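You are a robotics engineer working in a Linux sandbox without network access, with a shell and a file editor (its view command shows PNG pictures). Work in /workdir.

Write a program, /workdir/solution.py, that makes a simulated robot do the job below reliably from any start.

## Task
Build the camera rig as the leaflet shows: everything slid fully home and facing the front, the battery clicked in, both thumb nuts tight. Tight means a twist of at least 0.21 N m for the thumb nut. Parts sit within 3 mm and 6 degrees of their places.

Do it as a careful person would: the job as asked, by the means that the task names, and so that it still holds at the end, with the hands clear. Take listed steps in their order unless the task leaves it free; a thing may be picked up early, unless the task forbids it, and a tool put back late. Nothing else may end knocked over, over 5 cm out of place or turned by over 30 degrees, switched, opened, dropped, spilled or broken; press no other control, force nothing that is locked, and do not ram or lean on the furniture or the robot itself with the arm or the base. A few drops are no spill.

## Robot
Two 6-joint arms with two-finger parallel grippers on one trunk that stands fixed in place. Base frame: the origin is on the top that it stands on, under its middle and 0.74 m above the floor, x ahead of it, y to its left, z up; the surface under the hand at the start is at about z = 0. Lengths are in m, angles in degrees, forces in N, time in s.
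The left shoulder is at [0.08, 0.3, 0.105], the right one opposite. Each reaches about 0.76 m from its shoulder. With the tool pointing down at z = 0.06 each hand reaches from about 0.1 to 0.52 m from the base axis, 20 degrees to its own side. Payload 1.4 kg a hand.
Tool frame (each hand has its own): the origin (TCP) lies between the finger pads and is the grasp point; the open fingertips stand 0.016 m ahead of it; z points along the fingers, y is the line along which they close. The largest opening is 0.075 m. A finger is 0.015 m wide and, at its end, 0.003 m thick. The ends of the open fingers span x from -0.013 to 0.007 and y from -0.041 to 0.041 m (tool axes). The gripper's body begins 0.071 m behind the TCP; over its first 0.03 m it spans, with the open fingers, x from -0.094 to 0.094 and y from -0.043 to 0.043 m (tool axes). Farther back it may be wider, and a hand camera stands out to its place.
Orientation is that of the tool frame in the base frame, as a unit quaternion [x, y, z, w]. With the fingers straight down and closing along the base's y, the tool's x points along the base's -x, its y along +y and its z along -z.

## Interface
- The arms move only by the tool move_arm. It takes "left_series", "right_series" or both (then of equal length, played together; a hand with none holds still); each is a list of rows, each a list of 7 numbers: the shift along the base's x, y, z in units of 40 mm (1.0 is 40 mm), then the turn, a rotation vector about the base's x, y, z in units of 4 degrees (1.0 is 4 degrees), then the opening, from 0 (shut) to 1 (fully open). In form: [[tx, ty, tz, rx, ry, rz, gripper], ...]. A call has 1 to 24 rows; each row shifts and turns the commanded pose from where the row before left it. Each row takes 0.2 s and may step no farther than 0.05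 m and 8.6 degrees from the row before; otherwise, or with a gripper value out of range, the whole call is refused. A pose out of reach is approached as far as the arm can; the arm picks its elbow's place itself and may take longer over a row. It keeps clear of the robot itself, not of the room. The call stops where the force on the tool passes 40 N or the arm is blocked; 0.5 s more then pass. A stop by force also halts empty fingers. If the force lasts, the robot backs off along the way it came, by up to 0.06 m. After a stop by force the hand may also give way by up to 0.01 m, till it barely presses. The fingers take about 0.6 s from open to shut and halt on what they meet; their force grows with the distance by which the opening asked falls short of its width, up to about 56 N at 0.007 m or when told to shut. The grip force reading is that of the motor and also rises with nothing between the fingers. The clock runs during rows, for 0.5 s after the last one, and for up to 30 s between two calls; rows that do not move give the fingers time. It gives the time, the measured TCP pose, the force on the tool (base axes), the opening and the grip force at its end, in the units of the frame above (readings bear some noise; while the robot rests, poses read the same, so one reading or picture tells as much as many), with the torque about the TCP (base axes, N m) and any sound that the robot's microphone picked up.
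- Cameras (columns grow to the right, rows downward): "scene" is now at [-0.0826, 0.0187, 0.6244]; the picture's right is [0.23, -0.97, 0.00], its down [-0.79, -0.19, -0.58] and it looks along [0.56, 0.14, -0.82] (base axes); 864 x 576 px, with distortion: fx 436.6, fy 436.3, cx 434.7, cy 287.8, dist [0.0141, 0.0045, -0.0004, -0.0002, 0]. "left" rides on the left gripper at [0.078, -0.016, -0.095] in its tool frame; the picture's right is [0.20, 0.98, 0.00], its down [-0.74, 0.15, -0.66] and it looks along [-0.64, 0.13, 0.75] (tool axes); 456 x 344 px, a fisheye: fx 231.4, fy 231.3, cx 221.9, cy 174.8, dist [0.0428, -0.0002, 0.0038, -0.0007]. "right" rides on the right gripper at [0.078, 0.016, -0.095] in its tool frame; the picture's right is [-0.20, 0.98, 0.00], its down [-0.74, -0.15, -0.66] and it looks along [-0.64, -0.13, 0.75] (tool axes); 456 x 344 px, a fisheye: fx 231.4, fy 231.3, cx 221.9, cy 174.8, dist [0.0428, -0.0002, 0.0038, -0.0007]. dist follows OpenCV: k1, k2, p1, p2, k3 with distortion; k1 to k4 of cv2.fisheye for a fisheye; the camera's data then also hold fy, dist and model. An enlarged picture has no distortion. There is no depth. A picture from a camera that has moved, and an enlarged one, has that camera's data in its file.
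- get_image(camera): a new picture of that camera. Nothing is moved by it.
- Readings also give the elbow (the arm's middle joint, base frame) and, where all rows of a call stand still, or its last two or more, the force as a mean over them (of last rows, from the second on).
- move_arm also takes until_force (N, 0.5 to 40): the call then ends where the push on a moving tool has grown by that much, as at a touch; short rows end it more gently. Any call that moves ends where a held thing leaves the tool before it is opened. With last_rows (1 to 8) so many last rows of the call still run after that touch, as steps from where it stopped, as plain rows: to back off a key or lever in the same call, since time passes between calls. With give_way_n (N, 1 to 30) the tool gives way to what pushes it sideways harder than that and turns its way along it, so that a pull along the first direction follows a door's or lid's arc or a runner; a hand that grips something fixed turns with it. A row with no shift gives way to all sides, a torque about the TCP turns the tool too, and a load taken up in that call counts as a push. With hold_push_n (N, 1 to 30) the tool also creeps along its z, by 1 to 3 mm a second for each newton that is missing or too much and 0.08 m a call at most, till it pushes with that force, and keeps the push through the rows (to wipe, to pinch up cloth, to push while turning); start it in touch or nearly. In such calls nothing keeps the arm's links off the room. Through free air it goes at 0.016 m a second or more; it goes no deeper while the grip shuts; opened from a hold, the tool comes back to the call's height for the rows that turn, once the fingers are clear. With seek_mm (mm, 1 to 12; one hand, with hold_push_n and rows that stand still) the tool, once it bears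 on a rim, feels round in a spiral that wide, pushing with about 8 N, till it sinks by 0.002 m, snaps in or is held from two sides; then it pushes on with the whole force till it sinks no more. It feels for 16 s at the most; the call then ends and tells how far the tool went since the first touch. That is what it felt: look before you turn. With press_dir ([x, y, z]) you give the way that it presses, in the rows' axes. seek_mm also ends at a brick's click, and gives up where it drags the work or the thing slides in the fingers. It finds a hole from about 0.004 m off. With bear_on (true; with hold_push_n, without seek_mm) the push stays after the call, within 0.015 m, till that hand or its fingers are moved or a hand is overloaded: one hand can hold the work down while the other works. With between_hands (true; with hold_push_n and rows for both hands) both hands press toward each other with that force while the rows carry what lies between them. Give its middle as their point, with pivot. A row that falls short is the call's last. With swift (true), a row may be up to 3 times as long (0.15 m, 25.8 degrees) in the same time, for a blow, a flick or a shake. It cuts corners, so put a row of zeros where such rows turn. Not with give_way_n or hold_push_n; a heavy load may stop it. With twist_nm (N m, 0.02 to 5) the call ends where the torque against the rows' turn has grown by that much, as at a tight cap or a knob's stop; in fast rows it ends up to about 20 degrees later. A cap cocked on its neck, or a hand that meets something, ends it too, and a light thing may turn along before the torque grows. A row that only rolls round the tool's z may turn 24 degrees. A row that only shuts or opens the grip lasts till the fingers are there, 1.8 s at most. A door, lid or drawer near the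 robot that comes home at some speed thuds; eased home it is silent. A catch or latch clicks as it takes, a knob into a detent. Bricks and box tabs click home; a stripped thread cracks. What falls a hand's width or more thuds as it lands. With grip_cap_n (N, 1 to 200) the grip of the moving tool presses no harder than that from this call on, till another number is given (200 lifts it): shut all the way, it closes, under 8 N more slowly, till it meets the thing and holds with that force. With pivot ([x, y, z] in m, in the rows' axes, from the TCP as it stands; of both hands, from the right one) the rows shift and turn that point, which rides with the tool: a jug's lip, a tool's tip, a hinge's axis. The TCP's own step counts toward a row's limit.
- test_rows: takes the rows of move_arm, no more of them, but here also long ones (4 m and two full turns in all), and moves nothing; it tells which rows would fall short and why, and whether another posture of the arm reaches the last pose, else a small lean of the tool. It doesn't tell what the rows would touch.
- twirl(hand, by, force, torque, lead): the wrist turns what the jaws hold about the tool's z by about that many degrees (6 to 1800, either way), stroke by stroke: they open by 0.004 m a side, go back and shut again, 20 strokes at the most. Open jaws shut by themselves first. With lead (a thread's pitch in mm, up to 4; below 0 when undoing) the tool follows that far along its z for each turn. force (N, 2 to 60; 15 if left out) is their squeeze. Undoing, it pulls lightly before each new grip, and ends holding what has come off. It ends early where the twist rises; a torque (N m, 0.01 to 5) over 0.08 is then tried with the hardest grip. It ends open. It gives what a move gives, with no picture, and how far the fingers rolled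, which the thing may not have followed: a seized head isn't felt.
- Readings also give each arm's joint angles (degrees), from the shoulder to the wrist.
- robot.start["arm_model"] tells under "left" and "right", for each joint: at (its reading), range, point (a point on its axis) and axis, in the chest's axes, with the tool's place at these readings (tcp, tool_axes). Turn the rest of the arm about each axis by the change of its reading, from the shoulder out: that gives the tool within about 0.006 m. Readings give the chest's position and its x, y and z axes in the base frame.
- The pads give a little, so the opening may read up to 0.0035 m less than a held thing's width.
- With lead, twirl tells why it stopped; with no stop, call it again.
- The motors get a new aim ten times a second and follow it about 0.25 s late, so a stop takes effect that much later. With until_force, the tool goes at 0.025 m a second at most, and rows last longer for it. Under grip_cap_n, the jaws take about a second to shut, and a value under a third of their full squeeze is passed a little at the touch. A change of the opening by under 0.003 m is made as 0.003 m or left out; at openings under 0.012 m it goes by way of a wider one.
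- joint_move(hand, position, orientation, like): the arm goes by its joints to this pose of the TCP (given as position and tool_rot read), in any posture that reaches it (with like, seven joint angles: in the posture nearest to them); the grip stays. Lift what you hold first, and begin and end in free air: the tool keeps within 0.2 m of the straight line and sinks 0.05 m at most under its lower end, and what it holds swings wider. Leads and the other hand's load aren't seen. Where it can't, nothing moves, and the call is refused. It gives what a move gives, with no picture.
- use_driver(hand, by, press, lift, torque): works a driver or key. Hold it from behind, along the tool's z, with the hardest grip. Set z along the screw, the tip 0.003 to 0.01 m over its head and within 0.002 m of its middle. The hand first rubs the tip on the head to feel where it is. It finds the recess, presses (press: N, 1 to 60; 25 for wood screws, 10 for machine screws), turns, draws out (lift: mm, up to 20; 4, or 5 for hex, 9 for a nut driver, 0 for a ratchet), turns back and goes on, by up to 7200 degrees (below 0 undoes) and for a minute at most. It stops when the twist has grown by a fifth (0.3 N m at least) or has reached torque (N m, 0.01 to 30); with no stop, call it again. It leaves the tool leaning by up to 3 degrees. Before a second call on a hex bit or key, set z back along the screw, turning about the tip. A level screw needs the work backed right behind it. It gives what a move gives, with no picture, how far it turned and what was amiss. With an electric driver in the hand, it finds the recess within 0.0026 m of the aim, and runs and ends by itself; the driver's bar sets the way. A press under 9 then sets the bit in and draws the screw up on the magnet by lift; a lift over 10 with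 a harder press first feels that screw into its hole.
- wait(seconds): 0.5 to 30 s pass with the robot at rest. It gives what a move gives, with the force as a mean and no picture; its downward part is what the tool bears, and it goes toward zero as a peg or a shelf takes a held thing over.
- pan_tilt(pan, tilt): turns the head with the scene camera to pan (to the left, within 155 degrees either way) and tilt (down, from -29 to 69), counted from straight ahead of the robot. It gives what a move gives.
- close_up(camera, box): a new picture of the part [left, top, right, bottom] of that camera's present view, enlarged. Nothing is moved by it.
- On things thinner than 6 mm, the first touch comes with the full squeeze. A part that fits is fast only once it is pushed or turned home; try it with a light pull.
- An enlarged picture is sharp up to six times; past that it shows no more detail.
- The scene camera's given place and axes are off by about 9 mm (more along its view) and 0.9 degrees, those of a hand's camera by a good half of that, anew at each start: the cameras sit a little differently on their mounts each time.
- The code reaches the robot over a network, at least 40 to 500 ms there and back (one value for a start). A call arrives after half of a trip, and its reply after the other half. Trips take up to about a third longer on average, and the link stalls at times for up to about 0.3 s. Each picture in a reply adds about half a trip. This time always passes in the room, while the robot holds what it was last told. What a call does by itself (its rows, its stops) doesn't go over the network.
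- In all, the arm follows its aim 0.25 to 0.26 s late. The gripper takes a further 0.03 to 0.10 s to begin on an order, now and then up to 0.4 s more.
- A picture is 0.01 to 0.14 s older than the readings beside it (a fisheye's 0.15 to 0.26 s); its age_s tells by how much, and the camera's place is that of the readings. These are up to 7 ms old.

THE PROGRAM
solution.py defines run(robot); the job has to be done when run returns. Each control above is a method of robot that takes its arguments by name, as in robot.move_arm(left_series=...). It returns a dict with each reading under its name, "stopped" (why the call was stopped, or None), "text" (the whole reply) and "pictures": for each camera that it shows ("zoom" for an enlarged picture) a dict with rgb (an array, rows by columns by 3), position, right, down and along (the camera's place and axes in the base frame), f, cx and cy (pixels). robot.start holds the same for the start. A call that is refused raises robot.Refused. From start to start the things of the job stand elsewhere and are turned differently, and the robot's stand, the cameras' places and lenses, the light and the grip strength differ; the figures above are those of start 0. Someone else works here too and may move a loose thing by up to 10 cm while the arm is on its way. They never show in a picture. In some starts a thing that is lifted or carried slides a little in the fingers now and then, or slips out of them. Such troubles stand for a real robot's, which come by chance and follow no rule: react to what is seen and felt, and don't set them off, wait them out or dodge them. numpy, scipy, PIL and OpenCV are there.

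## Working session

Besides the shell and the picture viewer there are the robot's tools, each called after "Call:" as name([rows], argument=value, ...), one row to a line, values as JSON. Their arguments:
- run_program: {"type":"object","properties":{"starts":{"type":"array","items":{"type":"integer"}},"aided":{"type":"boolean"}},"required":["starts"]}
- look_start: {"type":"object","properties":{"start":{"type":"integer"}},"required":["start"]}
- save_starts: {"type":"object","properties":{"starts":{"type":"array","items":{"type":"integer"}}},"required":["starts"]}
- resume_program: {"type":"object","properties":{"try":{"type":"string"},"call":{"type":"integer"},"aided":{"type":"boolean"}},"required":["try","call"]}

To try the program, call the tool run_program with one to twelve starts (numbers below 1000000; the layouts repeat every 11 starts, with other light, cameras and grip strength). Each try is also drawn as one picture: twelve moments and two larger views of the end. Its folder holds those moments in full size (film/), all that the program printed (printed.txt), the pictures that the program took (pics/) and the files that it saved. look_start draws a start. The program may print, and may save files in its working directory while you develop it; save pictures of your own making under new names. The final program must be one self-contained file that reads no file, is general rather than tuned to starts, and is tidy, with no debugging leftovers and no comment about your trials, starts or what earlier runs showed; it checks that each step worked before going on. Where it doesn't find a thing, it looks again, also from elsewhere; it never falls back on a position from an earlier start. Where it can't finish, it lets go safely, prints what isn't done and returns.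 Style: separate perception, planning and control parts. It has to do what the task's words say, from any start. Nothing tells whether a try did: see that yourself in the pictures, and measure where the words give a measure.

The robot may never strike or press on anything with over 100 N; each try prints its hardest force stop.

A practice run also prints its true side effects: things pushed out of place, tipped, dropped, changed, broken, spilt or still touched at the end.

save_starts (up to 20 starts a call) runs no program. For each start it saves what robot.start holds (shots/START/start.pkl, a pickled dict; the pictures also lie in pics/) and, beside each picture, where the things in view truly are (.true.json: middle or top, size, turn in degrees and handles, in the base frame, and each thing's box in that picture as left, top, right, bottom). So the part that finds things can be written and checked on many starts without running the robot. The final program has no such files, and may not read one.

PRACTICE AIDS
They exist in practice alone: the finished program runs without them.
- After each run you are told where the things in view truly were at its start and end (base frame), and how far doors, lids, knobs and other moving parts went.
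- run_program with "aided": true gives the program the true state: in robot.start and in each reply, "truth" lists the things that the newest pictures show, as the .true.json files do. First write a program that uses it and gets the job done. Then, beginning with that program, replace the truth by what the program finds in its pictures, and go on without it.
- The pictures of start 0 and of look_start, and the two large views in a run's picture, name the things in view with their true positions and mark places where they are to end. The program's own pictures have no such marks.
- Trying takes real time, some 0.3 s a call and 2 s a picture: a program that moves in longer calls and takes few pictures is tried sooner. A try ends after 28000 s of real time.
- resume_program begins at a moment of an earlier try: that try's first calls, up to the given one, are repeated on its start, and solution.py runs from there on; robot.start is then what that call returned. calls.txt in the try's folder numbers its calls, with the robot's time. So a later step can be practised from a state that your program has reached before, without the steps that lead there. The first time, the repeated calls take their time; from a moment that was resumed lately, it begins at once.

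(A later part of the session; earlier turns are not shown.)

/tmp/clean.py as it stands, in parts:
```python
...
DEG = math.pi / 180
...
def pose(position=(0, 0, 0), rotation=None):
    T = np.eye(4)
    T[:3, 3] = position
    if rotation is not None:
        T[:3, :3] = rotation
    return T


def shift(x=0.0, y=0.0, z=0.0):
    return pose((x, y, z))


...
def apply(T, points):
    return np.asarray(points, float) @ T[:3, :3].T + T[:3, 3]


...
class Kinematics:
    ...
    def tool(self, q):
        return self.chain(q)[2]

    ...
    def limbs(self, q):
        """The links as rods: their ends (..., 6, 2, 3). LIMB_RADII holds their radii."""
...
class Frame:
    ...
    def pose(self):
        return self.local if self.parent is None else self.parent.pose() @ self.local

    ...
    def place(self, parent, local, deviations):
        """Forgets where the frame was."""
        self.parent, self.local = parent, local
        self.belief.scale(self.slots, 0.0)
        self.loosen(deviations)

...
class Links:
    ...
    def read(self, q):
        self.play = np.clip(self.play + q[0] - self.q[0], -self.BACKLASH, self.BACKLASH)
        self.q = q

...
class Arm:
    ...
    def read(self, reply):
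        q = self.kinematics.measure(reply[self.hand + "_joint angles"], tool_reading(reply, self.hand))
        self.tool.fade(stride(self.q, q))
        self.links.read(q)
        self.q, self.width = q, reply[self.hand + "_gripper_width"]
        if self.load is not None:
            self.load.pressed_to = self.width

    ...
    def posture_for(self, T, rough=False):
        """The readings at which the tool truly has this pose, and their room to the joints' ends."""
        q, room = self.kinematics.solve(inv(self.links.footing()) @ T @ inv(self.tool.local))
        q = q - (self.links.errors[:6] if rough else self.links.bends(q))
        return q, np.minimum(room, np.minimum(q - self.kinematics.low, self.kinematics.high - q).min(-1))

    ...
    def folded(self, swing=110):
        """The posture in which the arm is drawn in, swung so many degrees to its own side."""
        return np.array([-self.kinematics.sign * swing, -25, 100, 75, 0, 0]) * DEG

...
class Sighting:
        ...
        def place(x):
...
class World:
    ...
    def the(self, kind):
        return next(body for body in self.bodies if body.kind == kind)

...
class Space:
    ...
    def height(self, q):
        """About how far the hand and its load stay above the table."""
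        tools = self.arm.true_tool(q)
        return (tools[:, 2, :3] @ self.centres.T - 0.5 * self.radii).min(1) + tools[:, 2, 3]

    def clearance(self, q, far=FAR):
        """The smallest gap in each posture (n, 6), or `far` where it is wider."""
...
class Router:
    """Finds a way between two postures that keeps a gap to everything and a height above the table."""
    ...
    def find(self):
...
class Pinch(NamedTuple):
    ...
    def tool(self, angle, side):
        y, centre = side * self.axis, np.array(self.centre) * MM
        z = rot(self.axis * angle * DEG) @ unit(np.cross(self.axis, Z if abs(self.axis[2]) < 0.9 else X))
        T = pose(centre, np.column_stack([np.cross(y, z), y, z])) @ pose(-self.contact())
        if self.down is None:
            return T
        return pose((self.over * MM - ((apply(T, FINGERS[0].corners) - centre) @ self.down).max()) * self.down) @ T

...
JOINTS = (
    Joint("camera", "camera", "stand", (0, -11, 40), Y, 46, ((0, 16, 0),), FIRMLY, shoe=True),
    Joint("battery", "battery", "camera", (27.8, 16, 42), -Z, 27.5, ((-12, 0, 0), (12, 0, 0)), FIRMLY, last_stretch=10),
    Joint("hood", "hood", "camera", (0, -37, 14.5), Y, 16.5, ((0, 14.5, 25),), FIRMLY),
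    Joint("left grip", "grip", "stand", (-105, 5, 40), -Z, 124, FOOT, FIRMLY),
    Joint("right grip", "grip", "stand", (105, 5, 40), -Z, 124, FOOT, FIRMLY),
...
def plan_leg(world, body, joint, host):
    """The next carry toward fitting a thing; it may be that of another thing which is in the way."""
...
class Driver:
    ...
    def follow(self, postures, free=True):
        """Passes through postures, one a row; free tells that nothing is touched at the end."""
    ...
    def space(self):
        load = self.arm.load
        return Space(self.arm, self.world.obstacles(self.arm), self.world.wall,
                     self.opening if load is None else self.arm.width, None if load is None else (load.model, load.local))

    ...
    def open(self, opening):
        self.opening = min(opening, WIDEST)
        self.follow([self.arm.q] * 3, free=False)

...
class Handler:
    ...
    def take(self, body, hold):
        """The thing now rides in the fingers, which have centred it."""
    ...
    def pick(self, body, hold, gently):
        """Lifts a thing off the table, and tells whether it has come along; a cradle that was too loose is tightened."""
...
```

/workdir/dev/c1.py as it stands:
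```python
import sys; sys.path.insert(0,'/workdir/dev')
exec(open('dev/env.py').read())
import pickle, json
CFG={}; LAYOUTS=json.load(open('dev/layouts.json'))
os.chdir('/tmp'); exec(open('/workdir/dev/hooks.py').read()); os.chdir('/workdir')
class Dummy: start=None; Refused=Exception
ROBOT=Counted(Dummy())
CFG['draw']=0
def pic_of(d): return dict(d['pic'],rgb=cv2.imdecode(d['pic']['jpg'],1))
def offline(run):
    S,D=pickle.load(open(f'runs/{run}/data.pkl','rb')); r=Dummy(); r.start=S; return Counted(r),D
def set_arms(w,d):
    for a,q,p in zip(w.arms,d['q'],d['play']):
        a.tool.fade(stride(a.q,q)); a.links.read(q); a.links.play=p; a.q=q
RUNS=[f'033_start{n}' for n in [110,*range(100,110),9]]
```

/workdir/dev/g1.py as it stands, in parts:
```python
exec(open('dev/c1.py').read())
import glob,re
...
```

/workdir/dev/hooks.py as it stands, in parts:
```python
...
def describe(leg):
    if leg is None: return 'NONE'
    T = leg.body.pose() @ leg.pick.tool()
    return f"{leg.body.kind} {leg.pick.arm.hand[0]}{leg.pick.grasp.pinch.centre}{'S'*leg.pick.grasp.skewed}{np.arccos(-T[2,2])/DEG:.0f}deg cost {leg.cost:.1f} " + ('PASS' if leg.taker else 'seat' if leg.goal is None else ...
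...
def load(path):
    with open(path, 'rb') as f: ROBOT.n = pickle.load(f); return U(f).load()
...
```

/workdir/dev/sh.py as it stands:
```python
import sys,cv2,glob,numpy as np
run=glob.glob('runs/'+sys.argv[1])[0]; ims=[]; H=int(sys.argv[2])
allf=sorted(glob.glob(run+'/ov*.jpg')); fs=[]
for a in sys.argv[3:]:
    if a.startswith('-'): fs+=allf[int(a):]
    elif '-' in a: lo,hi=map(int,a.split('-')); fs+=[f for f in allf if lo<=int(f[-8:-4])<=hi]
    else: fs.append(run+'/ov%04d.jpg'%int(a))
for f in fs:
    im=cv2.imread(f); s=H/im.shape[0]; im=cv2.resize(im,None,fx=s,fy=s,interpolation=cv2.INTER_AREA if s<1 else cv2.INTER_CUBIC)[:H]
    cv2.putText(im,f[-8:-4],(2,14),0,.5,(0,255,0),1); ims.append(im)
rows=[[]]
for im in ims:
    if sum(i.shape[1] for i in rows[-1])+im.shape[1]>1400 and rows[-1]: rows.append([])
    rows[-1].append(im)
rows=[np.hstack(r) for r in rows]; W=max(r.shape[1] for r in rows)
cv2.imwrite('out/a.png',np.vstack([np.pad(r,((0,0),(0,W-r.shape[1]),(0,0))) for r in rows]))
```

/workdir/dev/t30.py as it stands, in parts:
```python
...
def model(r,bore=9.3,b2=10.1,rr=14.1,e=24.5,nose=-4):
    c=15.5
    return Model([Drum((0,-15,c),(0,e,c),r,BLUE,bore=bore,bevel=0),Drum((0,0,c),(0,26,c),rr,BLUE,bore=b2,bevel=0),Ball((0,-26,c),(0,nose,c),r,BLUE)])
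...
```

View /workdir/out/a.png

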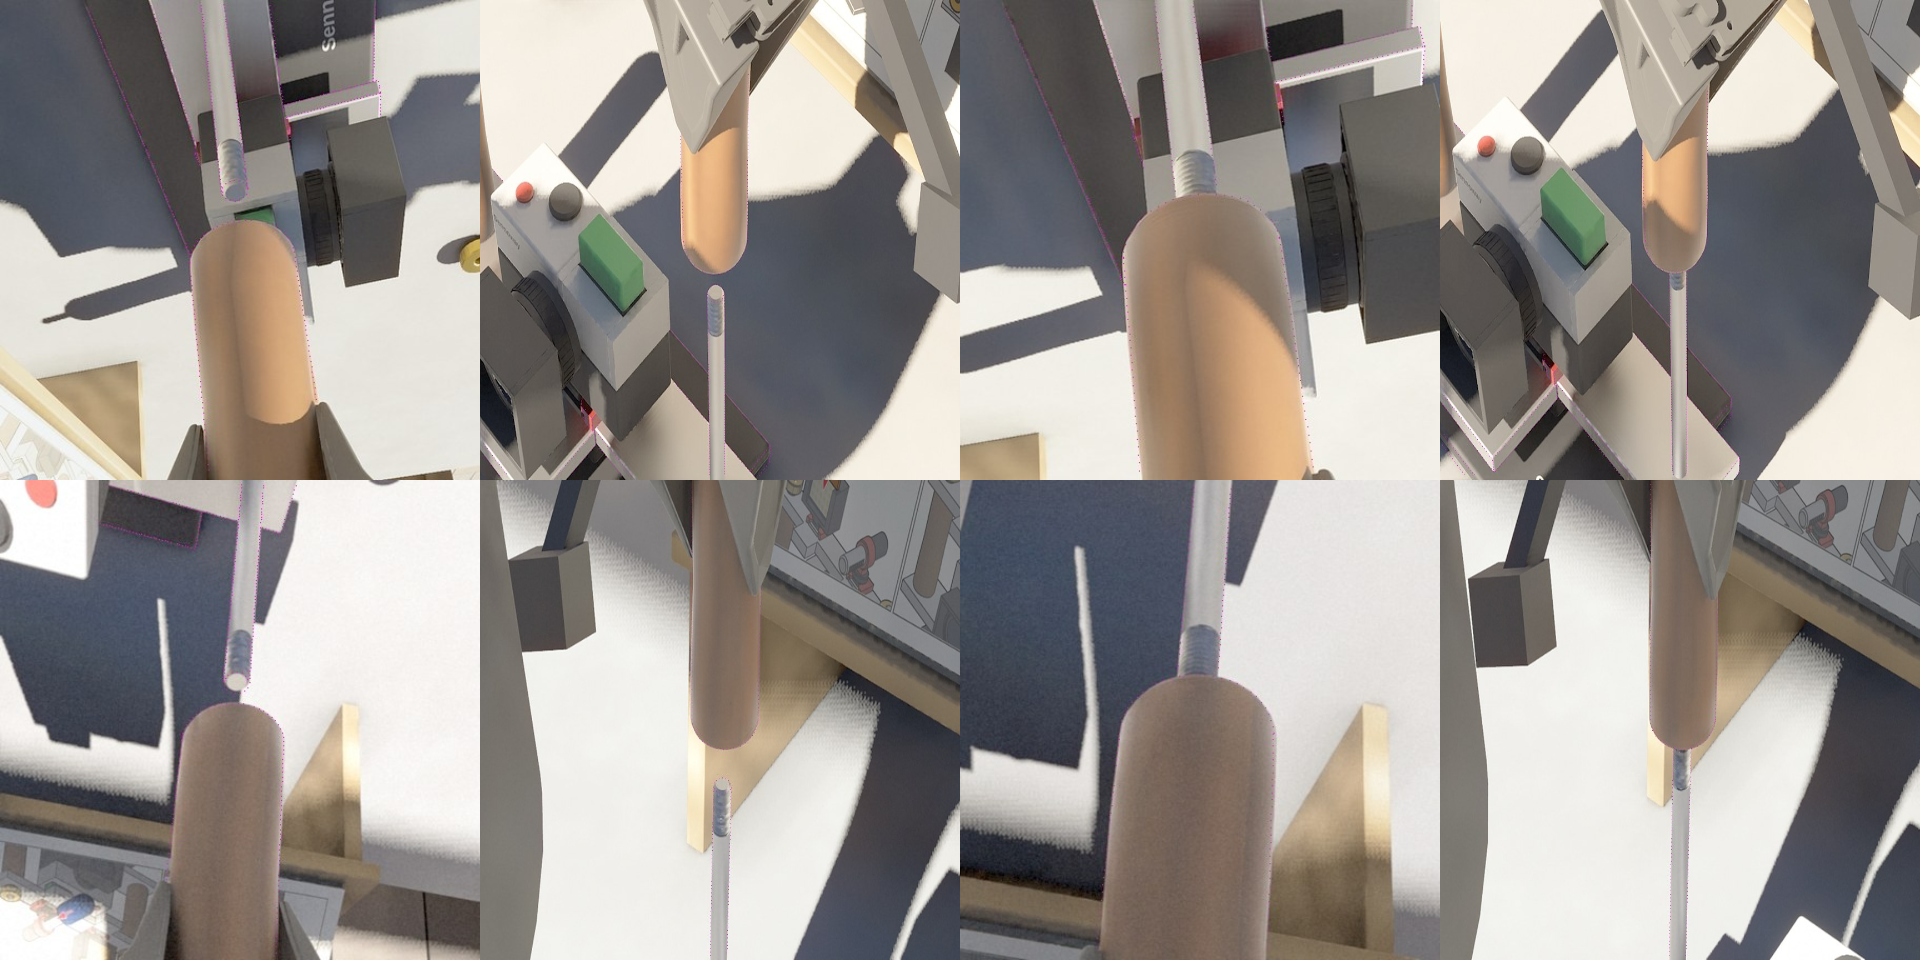

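```bash
cd /workdir; python3 dev/sh.py '085_start163' 300 969 978 983 992 1008 1012 1017 1029 1034 1039 1054 1059; awk '$1>=996 && $1<=1008' runs/085_start163/calls.txt | cut -c1-260
```

```text
996 2118.5 s move_arm
997 2121.4 s move_arm
998 2123.8 s move_arm
999 2125.2 s move_arm
1000 2127.6 s move_arm
1001 2130.7 s move_arm
1002 2133.7 s move_arm
1003 2135.8 s move_arm
1004 2137.1 s move_arm
1005 2138.7 s move_arm
1006 2140.9 s move_arm
1007 2141.3 s close_up
1008 2141.7 s close_up
```

View /workdir/out/a.png

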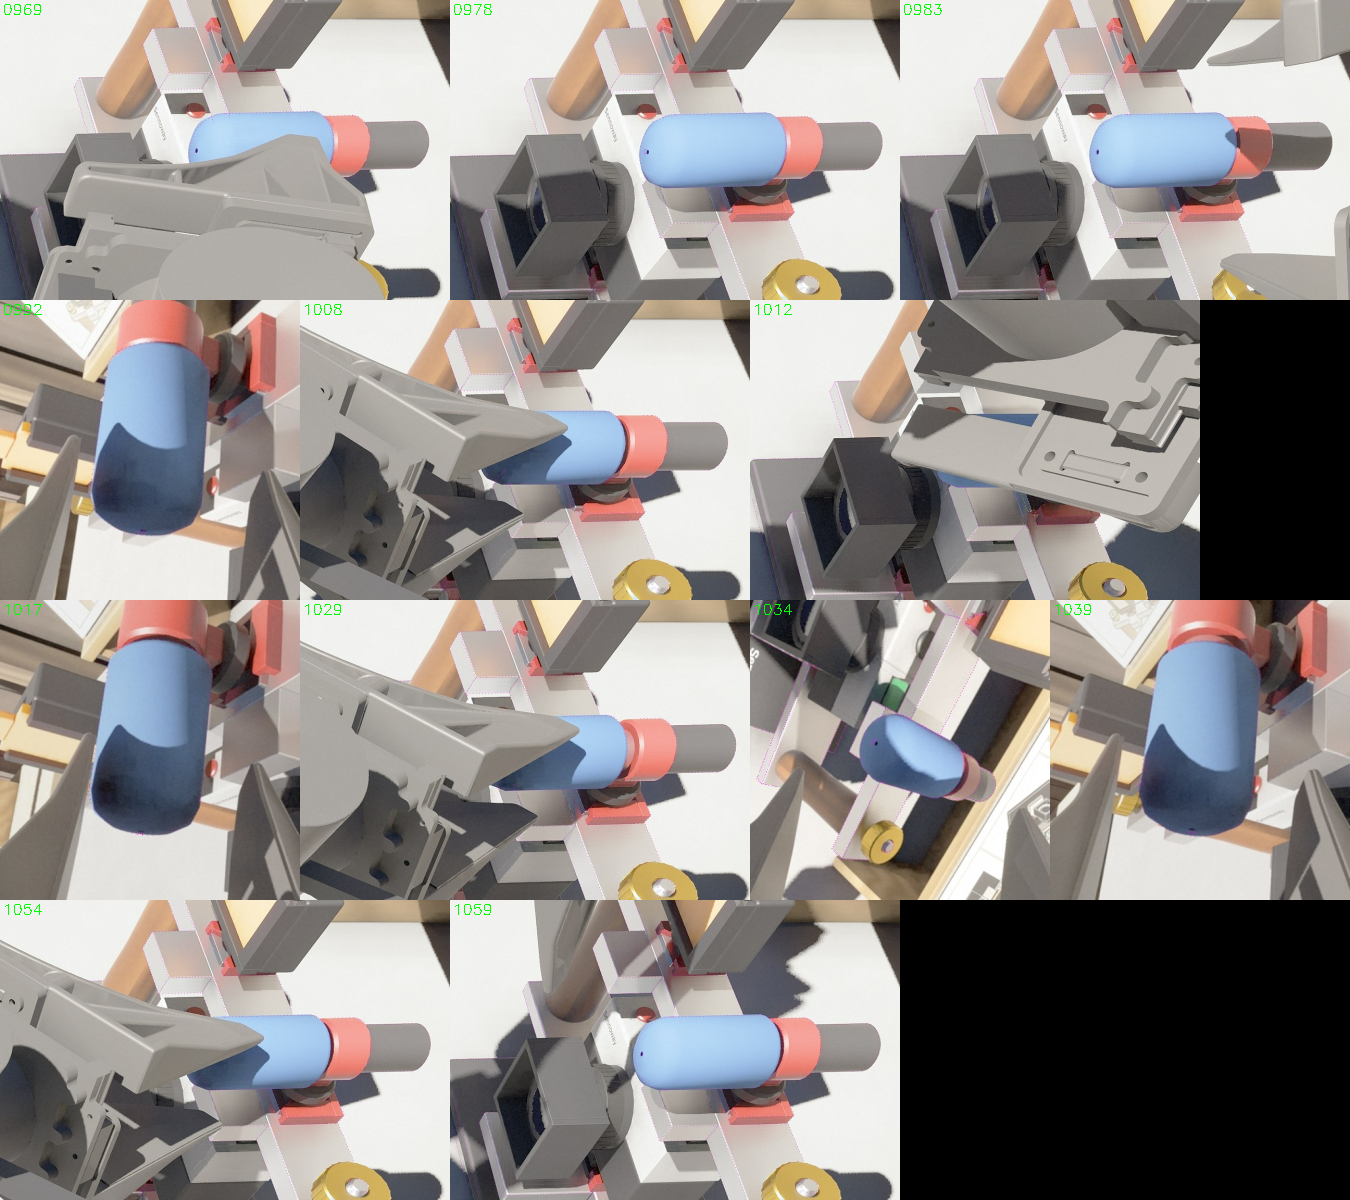

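```bash
cd /workdir; for r in runs/07[0-9]_start* runs/08[0-9]_start*; do s=$(grep -E "sight windshield|regrasp|has_shifted|===== windshield" $r/log.txt | awk '/===== windshield/{p=1} p' | awk '/regrasp/{printf " | REGRASP w%s ",$NF} /has_shifted/{printf " SHIFTED "} /sight windshield/{if($6<20) printf "(%s,%s,%s) ",$6,$8,$12}'); [ -n "$s" ] && echo "${r:5} $s"; done | cut -c1-260
```

```text
072_start105 (-0.2,1.2,0.9) (0.4,0.9,0.7) (0.7,1.3,2.1) 
073_start130 (-0.8,0.6,1.2) (1.1,0.6,0.1) (0.9,1.1,1.3) 
073_start131 (0.6,1.3,1.0) (1.1,0.6,0.5) (0.9,0.9,0.6) 
074_start104 (0.7,1.3,1.8) (1.4,0.7,0.6) (2.2,1.3,1.6) (0.9,0.5,0.9) 
077_start105 (-0.3,1.5,1.4) (0.7,1.1,1.0) (0.7,1.0,2.1) 
078_start134 (-0.1,1.4,1.4) (0.7,0.8,0.7) (0.5,1.1,1.3) 
078_start136 (-1.5,0.2,0.3) (-0.1,0.6,0.6) (0.7,1.4,2.6) (0.2,0.4,0.6) 
078_start137 (1.0,0.6,0.7) (1.0,1.0,1.0) (1.7,1.4,1.8) 
078_start138 (-0.3,0.7,1.4) (0.7,0.6,0.6) (0.4,1.0,2.3) 
078_start140 (0.1,1.8,1.8) (0.2,1.1,1.9) (0.5,0.9,3.5) (0.5,0.1,0.3) 
078_start141 (0.1,1.6,1.5) (0.3,1.2,1.1) (0.7,1.1,1.7) 
078_start142 (0.1,2.0,2.4) (3.3,1.0,3.5)  | REGRASP w31.2 (0.1,0.7,0.7) (0.7,0.9,1.8) 
082_start133 (-0.0,0.8,1.5) (2.3,0.7,0.9)  | REGRASP w31.6 (0.3,0.5,0.8) (1.6,1.0,1.4) 
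083_start139 (0.1,0.8,1.1) (0.6,1.4,1.3) (0.3,1.7,1.8) 
084_start143 (1.4,1.2,1.3) (1.5,0.7,0.8)  | REGRASP w30.2 (1.4,0.2,0.1) (1.4,1.3,1.4) 
084_start144 (-0.1,0.5,1.0) (1.4,0.7,0.6) (2.3,1.0,1.0) (0.7,0.2,0.9) 
084_start145 (0.0,1.8,1.6) (0.3,1.3,1.0) (0.3,1.1,1.8) 
084_start147 (-1.3,0.6,0.3) (0.6,1.0,0.4) (0.5,1.2,1.9) 
084_start148 (0.9,2.9,2.9) (3.3,1.2,1.3)  | REGRASP w30.4 (0.2,0.4,2.2) (1.1,0.6,2.8) (0.4,0.2,2.4) 
084_start149 (-0.3,1.2,0.9) (0.5,0.8,0.6) (0.4,1.2,2.0) 
084_start150 (-0.2,1.9,1.7) (1.2,1.6,1.2) (0.9,1.1,1.3) 
084_start151 (0.6,1.6,1.2) (1.1,1.2,0.1) (0.7,1.1,1.1) 
084_start152 (0.1,1.7,1.8) (-0.4,0.5,1.0) (1.5,1.4,2.7) (1.0,0.7,1.7) 
084_start153 (-1.1,0.7,1.0) (-0.3,0.6,0.7) (0.7,1.0,0.6) 
084_start154 (0.6,1.2,0.7) (0.6,1.5,0.9) (0.7,1.2,1.2) 
085_start155 (-0.0,1.2,1.3) (1.0,1.1,0.7) (2.4,0.9,1.2) (-0.1,0.2,0.2) 
085_start156 (0.3,2.3,2.2) (0.2,1.0,1.3) (0.8,1.0,2.4) 
085_start157 (-2.0,0.4,0.4) (1.4,1.0,0.6) (1.3,1.2,1.0) 
085_start158 (-0.5,1.1,0.3) (0.9,1.0,0.4) (0.7,1.2,1.8) 
085_start159 (0.8,0.4,0.6) (1.4,1.0,0.6) (1.7,1.2,1.1) 
085_start161 (-0.5,1.3,1.1) (-0.3,1.1,0.8) (0.3,1.4,1.2) 
085_start162 (-1.1,0.7,2.0) (-0.2,1.1,0.2) (0.4,0.8,0.4) 
085_start163 (-1.3,1.0,2.7) (-0.0,0.6,1.0) (1.3,1.1,2.6) (1.8,2.5,3.4)  SHIFTED  | REGRASP w30.4 (3.4,1.4,1.0) (4.4,0.3,1.2)  | REGRASP w30.8 (5.4,1.3,0.6) (8.7,0.3,0.3)  | REGRASP w32.8 (3.2,1.8,1.6) (2.7,1.5,1.1) 
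085_start164 (-1.3,1.2,1.3) (0.7,0.2,0.2) (1.1,1.1,1.4) 
085_start165 (0.6,1.0,1.0) (0.8,1.1,1.1) (1.0,1.4,1.8) 
```

```bash
cd /workdir; awk '/===== windshield/{p=1} p' runs/085_start160/log.txt | grep -v "see . \(stand\|bar\|camera\|light\)" | cut -c1-170 | head -50; awk '/===== hood/{p=1} /===== left grip/{p=0} p' runs/085_start159/log.txt | grep -E "plan_leg|accept|TROUBLE|seize"| cut -c1-170;  grep -E "plan_leg grip|accept grip|TROUBLE" runs/085_start157/log.txt
```

```text
807 ===== windshield cpu 114 19:15:48
807   plan_leg windshield l(0, -2, 15.5)10deg cost 6.5 put [ 0.15 -0.07]
810      see l windshield 1.03 302mm [0.2 2.8 1.0 0.2 -0.0 -3.9] 
810      see l holder 0.88 442mm [0.3 -0.1 0.1 0.0 0.1 0.1] 
810   overlook True
812      see l windshield 0.16 350mm [-0.4 -0.8 0.2 0.0 0.0 -0.5]  BAD
812   lose windshield
812 TROUBLE the windshield is not where it was
812 ===== windshield cpu 118 19:16:02
818   go_to_lookout 40 right [ 0.12 -0.1   0.2 ]
819      see r holder 1.06 671mm [-0.2 1.4 -1.3 0.1 0.1 0.1] 
820   recall windshield False
821   trials r windshield [ g0.64 f1.21 e18] [ g0.50 f0.87 e13] [ g0.46 f0.52 e-4] [ g0.64 f0.87 e13]
821   accept windshield  cert 6 [0.13 0.21 0.02]
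821   search right missing [] cpu 120
825   go_to_lookout 25 left [0.16 0.12 0.21]
827      see l windshield 1.23 199mm [-0.5 0.0 2.0 0.0 0.2 -0.1] 
827   bear_out windshield ok
827      see l holder 0.88 597mm [-1.3 -1.8 1.9 -0.4 0.1 -0.2] 
827   plan_leg NONE
827 TROUBLE no grasp takes the windshield to its seat
827 ===== windshield cpu 122 19:16:39
833   go_to_lookout 23 right [0.19 0.04 0.2 ]
835      see r windshield 1.11 199mm [1.2 -1.2 -0.3 -0.0 -0.2 0.2] 
835   bear_out windshield ok
835   plan_leg NONE
835 TROUBLE no grasp takes the windshield to its seat
835 ===== windshield cpu 127 19:17:03
836   go_to_lookout 22 right [0.21 0.07 0.23]
838      see r windshield 1.11 204mm [0.0 -1.0 0.4 0.1 0.0 0.1] 
838   bear_out windshield ok
838   plan_leg NONE
838 TROUBLE no grasp takes the windshield to its seat
838 ===== windshield cpu 128 19:17:09
839   go_to_lookout 21 right [0.23 0.08 0.19]
841      see r windshield 1.10 201mm [1.3 -1.6 -0.4 -0.1 -0.2 0.3] 
841   bear_out windshield ok
841   plan_leg NONE
841 TROUBLE no grasp takes the windshield to its seat
841 ===== windshield cpu 130 19:17:16
842   go_to_lookout 24 right [0.21 0.05 0.18]
844      see r windshield 1.13 207mm [0.4 -1.1 0.5 0.2 0.0 0.1] 
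844   bear_out windshield ok
844   plan_leg NONE
844 TROUBLE no grasp takes the windshield to its seat
844 ===== windshield cpu 131 19:17:21
845   go_to_lookout 25 right [0.19 0.01 0.19]
847      see r windshield 1.15 205mm [0.8 1.3 1.0 0.5 0.2 -0.4] 
847   bear_out windshield ok
847   plan_leg NONE
224   plan_leg hood r(0, 0, 38)50deg cost 6.3 put [ 0.32 -0.12]
268 TROUBLE the hood is not where it was
294   accept hood  cert 16 [0.79 0.1  0.02]
298   accept hood  cert 1 [0.47 0.32 0.02]
298   plan_leg NONE
298 TROUBLE no grasp takes the hood to its seat
301   plan_leg NONE
301 TROUBLE no grasp takes the hood to its seat
304   plan_leg NONE
304 TROUBLE no grasp takes the hood to its seat
308   plan_leg NONE
308 TROUBLE no grasp takes the hood to its seat
312   plan_leg NONE
312 TROUBLE no grasp takes the hood to its seat
321   accept hood  cert 16 [0.28 0.61 0.03]
324   plan_leg hood l(0, 0, 25)40deg cost 1.4 seat
327   accept hood  cert 16 [0.28 0.61 0.03]
333   seize 55.3/56 35
30   accept grip  cert 16 [ 0.27 -0.21  0.05]
38   accept grip  cert 16 [0.82 0.28 0.05]
272 TROUBLE no grasp takes the grip to its seat
277   plan_leg grip l(0, 0, 92)S84deg cost 15.1 put [ 0.32 -0.12]
282   accept grip  cert 16 [0.82 0.28 0.05]
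282   plan_leg grip l(0, 0, 92)84deg cost 13.8 put [0.62 0.25]
287   accept grip  cert 16 [0.83 0.29 0.05]
287   plan_leg grip l(0, 0, 92)84deg cost 14.2 put [0.62 0.25]
292   accept grip  cert 16 [0.82 0.29 0.05]
292   plan_leg grip l(0, 0, 92)84deg cost 13.8 put [0.62 0.25]
297   accept grip  cert 16 [0.82 0.29 0.05]
321   plan_leg grip l(0, 0, 48)50deg cost 1.2 seat
325   accept grip  cert 16 [0.63 0.25 0.05]
325   plan_leg grip l(0, 0, 48)50deg cost 1.2 seat
328   accept grip  cert 16 [0.62 0.25 0.05]
369   plan_leg grip r(0, 0, 65)40deg cost 1.0 seat
```

```bash
cd /workdir; cat > dev/d1.py <<'E'
exec(open('dev/c1.py').read())
job=load('/workdir/runs/085_start166/state_right_grip.pkl'); w=job.world
F=[]
with open('runs/085_start166/follow.pkl','rb') as f:
    try:
        while True: F.append(pickle.load(f))
    except EOFError: pass
for e in F[-8:]: print(e['hand'],np.round(e['q']/DEG),e['load'])
bar=w.the('bar'); j=JOINTS[5]
leg=plan_leg(w,bar,j,w.the('stand')); print(describe(leg), apply(leg.goal,bar.model.centre), leg.taker.grasp.pinch)
L,R=w.arms
def setq(a,q): a.links.read(q); a.q=q
ql=L.posture_for(leg.goal@leg.pick.tool()@shift(z=-0.035))[0]; qr=R.posture_for(leg.goal@leg.taker.tool())[0]
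print(np.round(ql/DEG),np.round(qr/DEG))
setq(L,ql); setq(R,qr); R.width=0.030; L.width=0.04
bar.place(None,leg.goal,np.zeros(6)); job.handler.take(bar,leg.taker)
d=job.drivers[L]; d.opening=0.04; sp=d.space()
post=np.array([L.folded(s) for s in (110,125,95,140)]); print('clear',sp.clearance(np.array([ql,*post])), 'height',sp.height(ql[None]))
print(L.tool.pose().round(2)); print(R.tool.pose().round(2)); print(L.kinematics.limbs(ql).round(2)); print(R.kinematics.limbs(qr).round(2))
for dem in [(0.025,0.11),(0.025,0),(0.01,0)]:
    t=time.time(); way=Router(sp,ql,post[0],*dem).find(); print(dem,way and len(way),time.time()-t)
E
python3 dev/d1.py
```

```text
left [-68.   6. 118.  76.   9.  29.] None
left [-67.   6. 125.  68.  10.  30.] None
left [-66.   7. 129.  63.  10.  31.] None
left [-66.   7. 129.  63.  10.  31.] None
left [-75.  31. 100. -20.  56. 102.] bar
right [ 36.  -7.  83.  76.  -2. -98.] None
right [ 36.  -6.  90.  70.  -3. -98.] None
right [ 36.  -6.  93.  65.  -3. -98.] None
bar l(0, 11, 7.5)20deg cost 6.1 PASS [ 0.35 -0.16  0.18] Pinch(centre=(45, -16, 7.5), axis=array([1., 0., 0.]), width=31, cost=0.3, over=1.5, soft=False, down=None, weak=False)
[-78.  27. 106. -19.  59. 100.] [ 36.  -5.  93.  65.  -3. -98.]
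clear [0.02 0.05 0.05 0.05 0.05] height [0.1]
[[ 0.35 -0.01  0.94  0.31]
 [ 0.78 -0.55 -0.3  -0.14]
 [ 0.51  0.84 -0.18  0.18]
 [ 0.    0.    0.    1.  ]]
[[ 0.66 -0.65  0.39  0.38]
 [-0.75 -0.64  0.2  -0.14]
 [ 0.12 -0.42 -0.9   0.22]
 [ 0.    0.    0.    1.  ]]
[[[ 0.06  0.3   0.  ]
  [ 0.06  0.28  0.1 ]]

 [[ 0.06  0.28  0.1 ]
  [ 0.09  0.16  0.34]]

 [[ 0.09  0.16  0.34]
  [ 0.1   0.12  0.38]]

 [[ 0.1   0.12  0.38]
  [ 0.13 -0.05  0.22]]

 [[ 0.13 -0.05  0.22]
  [ 0.15 -0.14  0.24]]

 [[ 0.15 -0.14  0.24]
  [ 0.15 -0.12  0.19]]]
[[[ 0.06 -0.3   0.  ]
  [ 0.08 -0.29  0.1 ]]

 [[ 0.08 -0.29  0.1 ]
  [ 0.06 -0.3   0.37]]

 [[ 0.06 -0.3   0.37]
  [ 0.06 -0.3   0.43]]

 [[ 0.06 -0.3   0.43]
  [ 0.25 -0.16  0.44]]

 [[ 0.25 -0.16  0.44]
  [ 0.33 -0.11  0.4 ]]

 [[ 0.33 -0.11  0.4 ]
  [ 0.28 -0.14  0.37]]]
(0.025, 0.11) None 1.6669158935546875
(0.025, 0) None 2.0400352478027344
(0.01, 0) None 2.24883770942688
```

View /workdir/runs/085_start166/film.png

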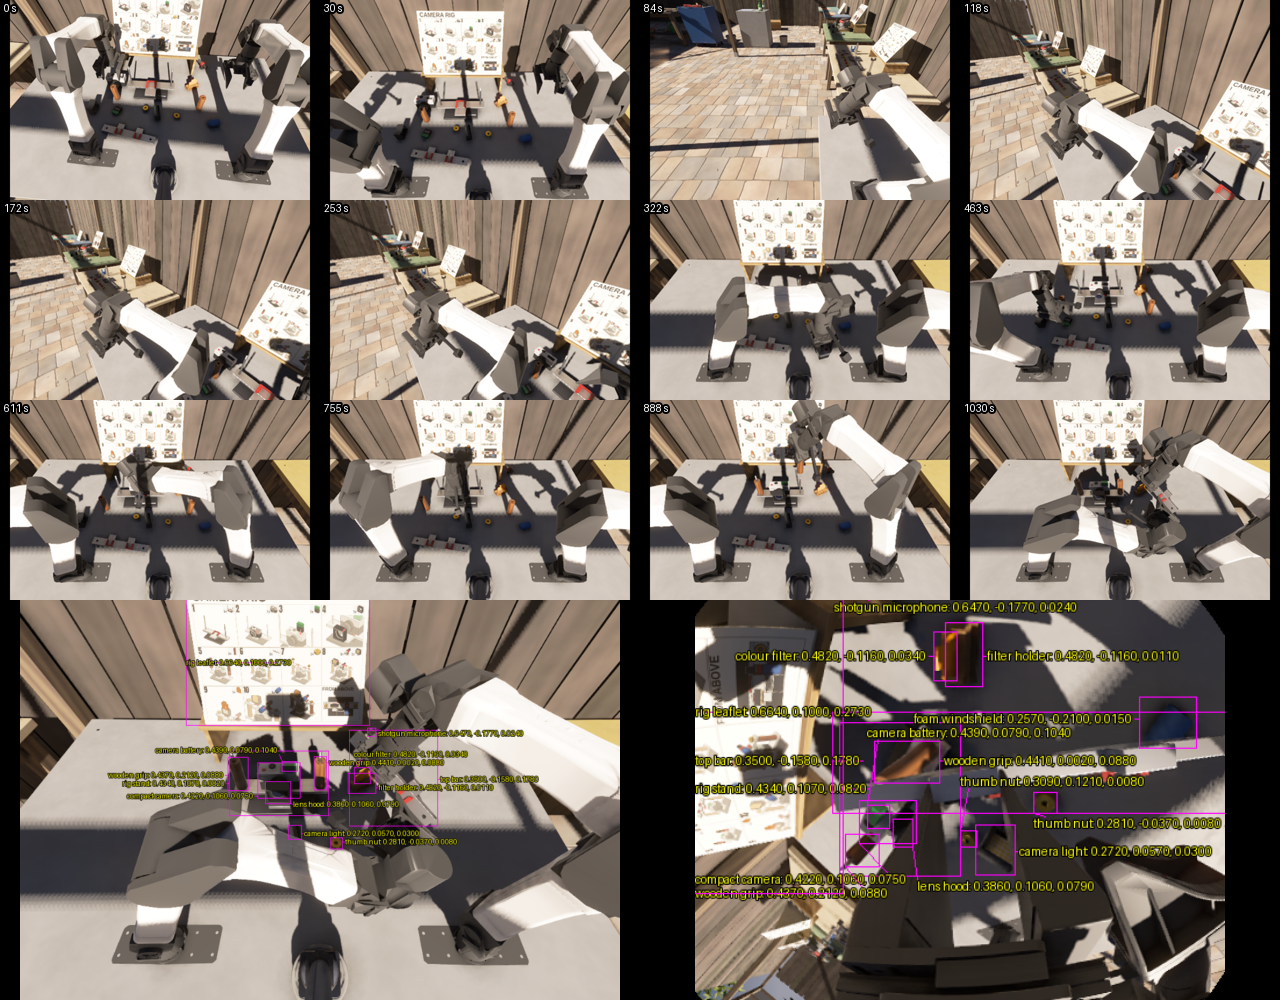

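```bash
cd /workdir; wc -l src/*.py; cat src/k_job.py
```

```text
   215 src/a_geometry.py
   271 src/b_solids.py
   118 src/c_models.py
   247 src/d_vision.py
   142 src/d_wsearch.py
   227 src/e_belief.py
   320 src/f_world.py
   271 src/f_xfinder.py
   146 src/g_paths.py
   613 src/h_grasps.py
    54 src/h_looks.py
   275 src/i_control.py
   139 src/i_scout.py
   678 src/j_skills.py
   114 src/k_job.py
  3830 total


# =====================================================================================
# The job
# =====================================================================================

class Job:
    """Goes through the leaflet's steps; a step that fails is cleared up and tried anew."""

    ATTEMPTS = 8
    UNLOCKED = ("camera", "hood", "light", "microphone", "filter", "windshield")

    def __init__(self, robot):
        self.world = World(robot)
        self.drivers = Drivers(self.world)
        self.scout = Scout(self.world, self.drivers)
        self.handler = Handler(self.world, self.drivers, self.scout)
        self.fitting, self.done = None, []

    def persist(self, action, attempts):
        """Tells whether an action worked in one of so many attempts."""
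        for _ in range(attempts):
            try:
                action()
                return True
            except (Trouble, self.world.robot.Refused, ValueError) as trouble:
                print(f"Setback: {trouble}.")
                self.world.setbacks += 1
        return False

    def part_for(self, joint):
        """The thing that is in a joint already, or else the nearest one that is free."""
        seat = apply(self.world.the(joint.host).pose(), np.array(joint.seat) * MM)
        parts = [body for body in self.world.bodies
                 if body.kind == joint.kind and (body.joint is None or body.joint.name == joint.name)]
        return min(parts, key=lambda body: (body.joint is None, body.grasp is None, body.astray,
                                            np.linalg.norm(body.centre() - seat)))

    def fitting_for(self, joint):
        return FITTINGS.get(joint.kind, Fitting)(self.handler, joint, self.part_for(joint), self.world.the(joint.host))

    def clear_up(self, keep):
        """Frees the hands after a setback; a part that was on its way to its seat may be kept in hand."""
        fitting, self.fitting = self.fitting, None
        if fitting is not None:
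            fitting.body.setbacks += 1
            if fitting.arm is not None and fitting.arm.load is fitting.body:
                fitting.break_off()
        for arm in self.world.arms:
            if arm.load is not None and not self.handler.is_held(arm):
                self.handler.give_up_lost(arm)
            if arm.load is None:
                self.handler.get_clear(arm)
        for arm in self.world.arms:
            if arm.load is not None and not (keep and fitting is not None and fitting.arm is arm
                                             and self.world.look_at_load(arm) and fitting.may_keep_hold()):
                self.handler.set_down(arm)

    def is_busy(self):
        return self.fitting is not None or any(arm.load is not None for arm in self.world.arms)

    def fit(self, joint, tolerance):
        if self.is_busy():
            self.clear_up(keep=True)
        if not self.is_busy():
            self.scout.find_missing(12 if self.part_for(joint).astray or self.world.the(joint.host).astray else 3)
        fitting = self.fitting_for(joint)
        for body in (fitting.body, fitting.host):
            if body.astray:
                raise Trouble(f"the {body.kind} is not to be found")
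        self.fitting = fitting
        fitting.run(tolerance)
        self.fitting = None

    def refit(self, joint):
        if self.is_busy() or self.part_for(joint).astray or self.fitting_for(joint).has_shifted():
            self.fit(joint, 2 * MM)

    def review(self, joints):
        """Looks once more at those of some finished steps that nothing locks, and mends what has come undone."""
        for joint in joints:
            if joint.kind in self.UNLOCKED and not self.persist(lambda: self.refit(joint), 3):
                self.done.remove(joint.name)
                self.persist(self.withdraw, 3)

    def build(self):
        for joint in JOINTS:
            if joint.name not in self.done:
                if not self.persist(lambda: self.fit(joint, 1.5 * MM), self.ATTEMPTS):
                    return
                self.done.append(joint.name)
                self.review([under for under in self.finished()
                             if under.kind == joint.host and not self.fitting_for(under).seated(2 * MM)])
        self.persist(self.withdraw, 3)
        self.review(self.finished())

    def finished(self):
        return [joint for joint in JOINTS if joint.name in self.done]

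    def withdraw(self):
        self.clear_up(keep=False)
        for driver in self.drivers.values():
            driver.park()

    def run(self):
        if self.persist(self.scout.start, 2):
            self.build()
        self.persist(self.withdraw, 3)
        undone = [joint.name for joint in JOINTS if joint.name not in self.done]
        print("Not done: " + ", ".join(undone) + "." if undone else "The rig is built.")


def run(robot):
    Job(robot).run()
```

```bash
cd /workdir; cat src/i_scout.py
```

```text
# =====================================================================================
# Control: looking about
# =====================================================================================

class Scout:
    """Moves the head and the hands' cameras about to find the things and to check on them."""

    CAUTIOUS = ((0.06, 0.13), (0.035, 0.12), (0.02, 0.1))

    def __init__(self, world, drivers):
        self.world, self.drivers, self.finder = world, drivers, Finder(world)

    def survey(self, bodies, tilt=52):
        world = self.world
        self.finder.search(world.scene, [(world.turn_head(pan, tilt), world.scene.pose()) for pan in (45, -45, 0)], bodies)

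    def go_to_lookout(self, lookouts):
        """Brings a hand to the best of some lookouts that it can get to."""
        for arm, q in lookouts[:4]:
            driver = self.drivers.use(arm)
            driver.opening = WIDEST
            if driver.way_to(q, self.CAUTIOUS) is not None:
                driver.travel(q, self.CAUTIOUS)
                return arm
        return None

    def look_at(self, body, arms, distance, gap, earlier):
        """Brings a hand to where its camera sees a thing well, from a new side."""
        points = apply(body.pose(), body.model.skin(14 * MM)[:, 0])
        arm = self.go_to_lookout(plan_lookout(self.world, arms, points, np.ones(len(points)), distance, gap, body, earlier))
        if arm is not None:
            earlier.append(arm.camera.pose()[:3, 3])
        return arm

    def look_round(self, arm, view, reach=0.5):
        """Checks the things on the table that a hand's camera shows, and searches for those that are missed."""
        world, camera = self.world, arm.camera
        distances = {body: np.linalg.norm(body.centre() - camera.pose()[:3, 3]) for body in world.known()
                     if body.parent is None and body.kind != "easel"}
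        self.finder.check(view, camera, [body for body in sorted(distances, key=distances.get)
                                         if distances[body] < (reach if body.found_from is None else 0.65)])
        if world.missing():
            self.finder.search(camera, [(view, camera.pose())], world.missing())

    def calibrate(self, arm):
        """Learns an arm's errors from how its camera sees the stand and the things round it."""
        world, stand, earlier, fitted = self.world, self.world.the("stand"), [], 0
        for _ in range(6):
            if self.look_at(stand, [arm], 0.45, 0.07 if fitted == 0 else 0.05, earlier) is None:
                continue
            view = world.picture(arm.camera)
            sighting = Sighting(world, view, arm.camera, stand, stand.pieces())
            if sighting.score > 0.75 and sighting.length > 0.6:
                sighting.believe(stand)
                self.look_round(arm, view)
                fitted += 1
                if fitted == 2:
                    break
        if not fitted:
            raise Trouble(f"the {arm.hand} hand's camera does not find the stand")

    def start(self):
        """Gets to know the cameras, the arms and the table."""
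        world = self.world
        for side, arm in zip((1, -1), world.arms):
            world.find_mount(arm)
            world.look(world.scene, [world.plates], np.array([0.06, side * 0.23, 0]), 0.07)
        landmarks = [world.the("stand"), world.the("easel")]
        self.survey(landmarks, 48)
        for arm, driver in self.drivers.items():
            driver.withdraw(max(0.0, 0.19 - arm.tool.pose()[2, 3]) * Z)
        if landmarks[0].astray:
            self.survey([body for body in landmarks if body.astray], 42)
        for driver in self.drivers.values():
            driver.park(self.CAUTIOUS)
        self.survey(world.missing())
        if landmarks[0].astray:
            raise Trouble("the stand is not to be seen")
        for arm in world.arms:
            self.calibrate(arm)

    def make_sure(self):
        """Looks from another side at each thing that has been seen from one side only."""
        world, eyes = self.world, {}
        for _ in world.bodies:
            body = next((body for body in world.known() if body.found_from is not None), None)
            if body is None:
                break
            earlier = eyes.setdefault(body, [body.found_from])
            arm = self.look_at(body, world.arms, 0.4, 0.05, earlier)
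            if arm is not None:
                self.look_round(arm, world.picture(arm.camera))
            if arm is None or len(earlier) > 2:
                body.found_from = None

    def find_missing(self, rounds):
        """Looks from place after place till nothing is missed."""
        world, earlier = self.world, []
        self.make_sure()
        for round_ in range(rounds):
            if not world.missing():
                break
            if round_ == 5:
                self.finder.unseen[:], world.mistakes = 1, []
                for body in world.missing():
                    body.tumbled = body.kind in HANDLINGS
            if round_ % 4 == 1:
                self.survey(world.missing())
            else:
                weights = self.finder.prospects() + 1e-9
                arm = self.go_to_lookout(plan_lookout(world, world.arms, Finder.FIELD, weights, 0.45, 0.05, None, earlier[-2:]))
                if arm is not None:
                    earlier.append(arm.camera.pose()[:3, 3])
                    self.look_round(arm, world.picture(arm.camera))
            self.make_sure()
        self.finder.unseen[:] = 1

    def overlook(self, body, hold):
        """Looks from above a grasp at a thing and its neighbours; tells whether all is as it was planned for."""
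        world, arm, driver = self.world, hold.arm, self.drivers.use(hold.arm)
        before = {other: other.pose() for other in world.known() if np.linalg.norm(other.centre() - body.centre()) < 0.2}
        tool = body.pose() @ hold.tool() @ shift(z=-0.05)
        driver.opening = WIDEST
        driver.travel(plan_overlook(driver.space(), tool))
        view, earlier = world.picture(arm.camera), [arm.camera.pose()[:3, 3]]
        self.look_round(arm, view, 0.35)
        if body.kind != "filter" and (body.setbacks or Sighting(world, view, arm.camera, body, body.pieces()).score < 0.88):
            body.certainty = min(body.certainty, Finder.SURE)
        for attempt in range(3):
            if body.astray or body.certainty > Finder.SURE:
                break
            looker = self.look_at(body, world.arms, 0.3, 0.03, earlier) if attempt else arm
            if looker is not None:
                self.finder.reconsider(looker.camera, body)
        body.certainty, body.found_from = 2 * Finder.SURE, None
        gaps = np.array([pose_gap(T, other.pose()) for other, T in before.items()])
        return not any(other.astray for other in before) and (gaps < [8 * MM, 8 * DEG]).all()
```

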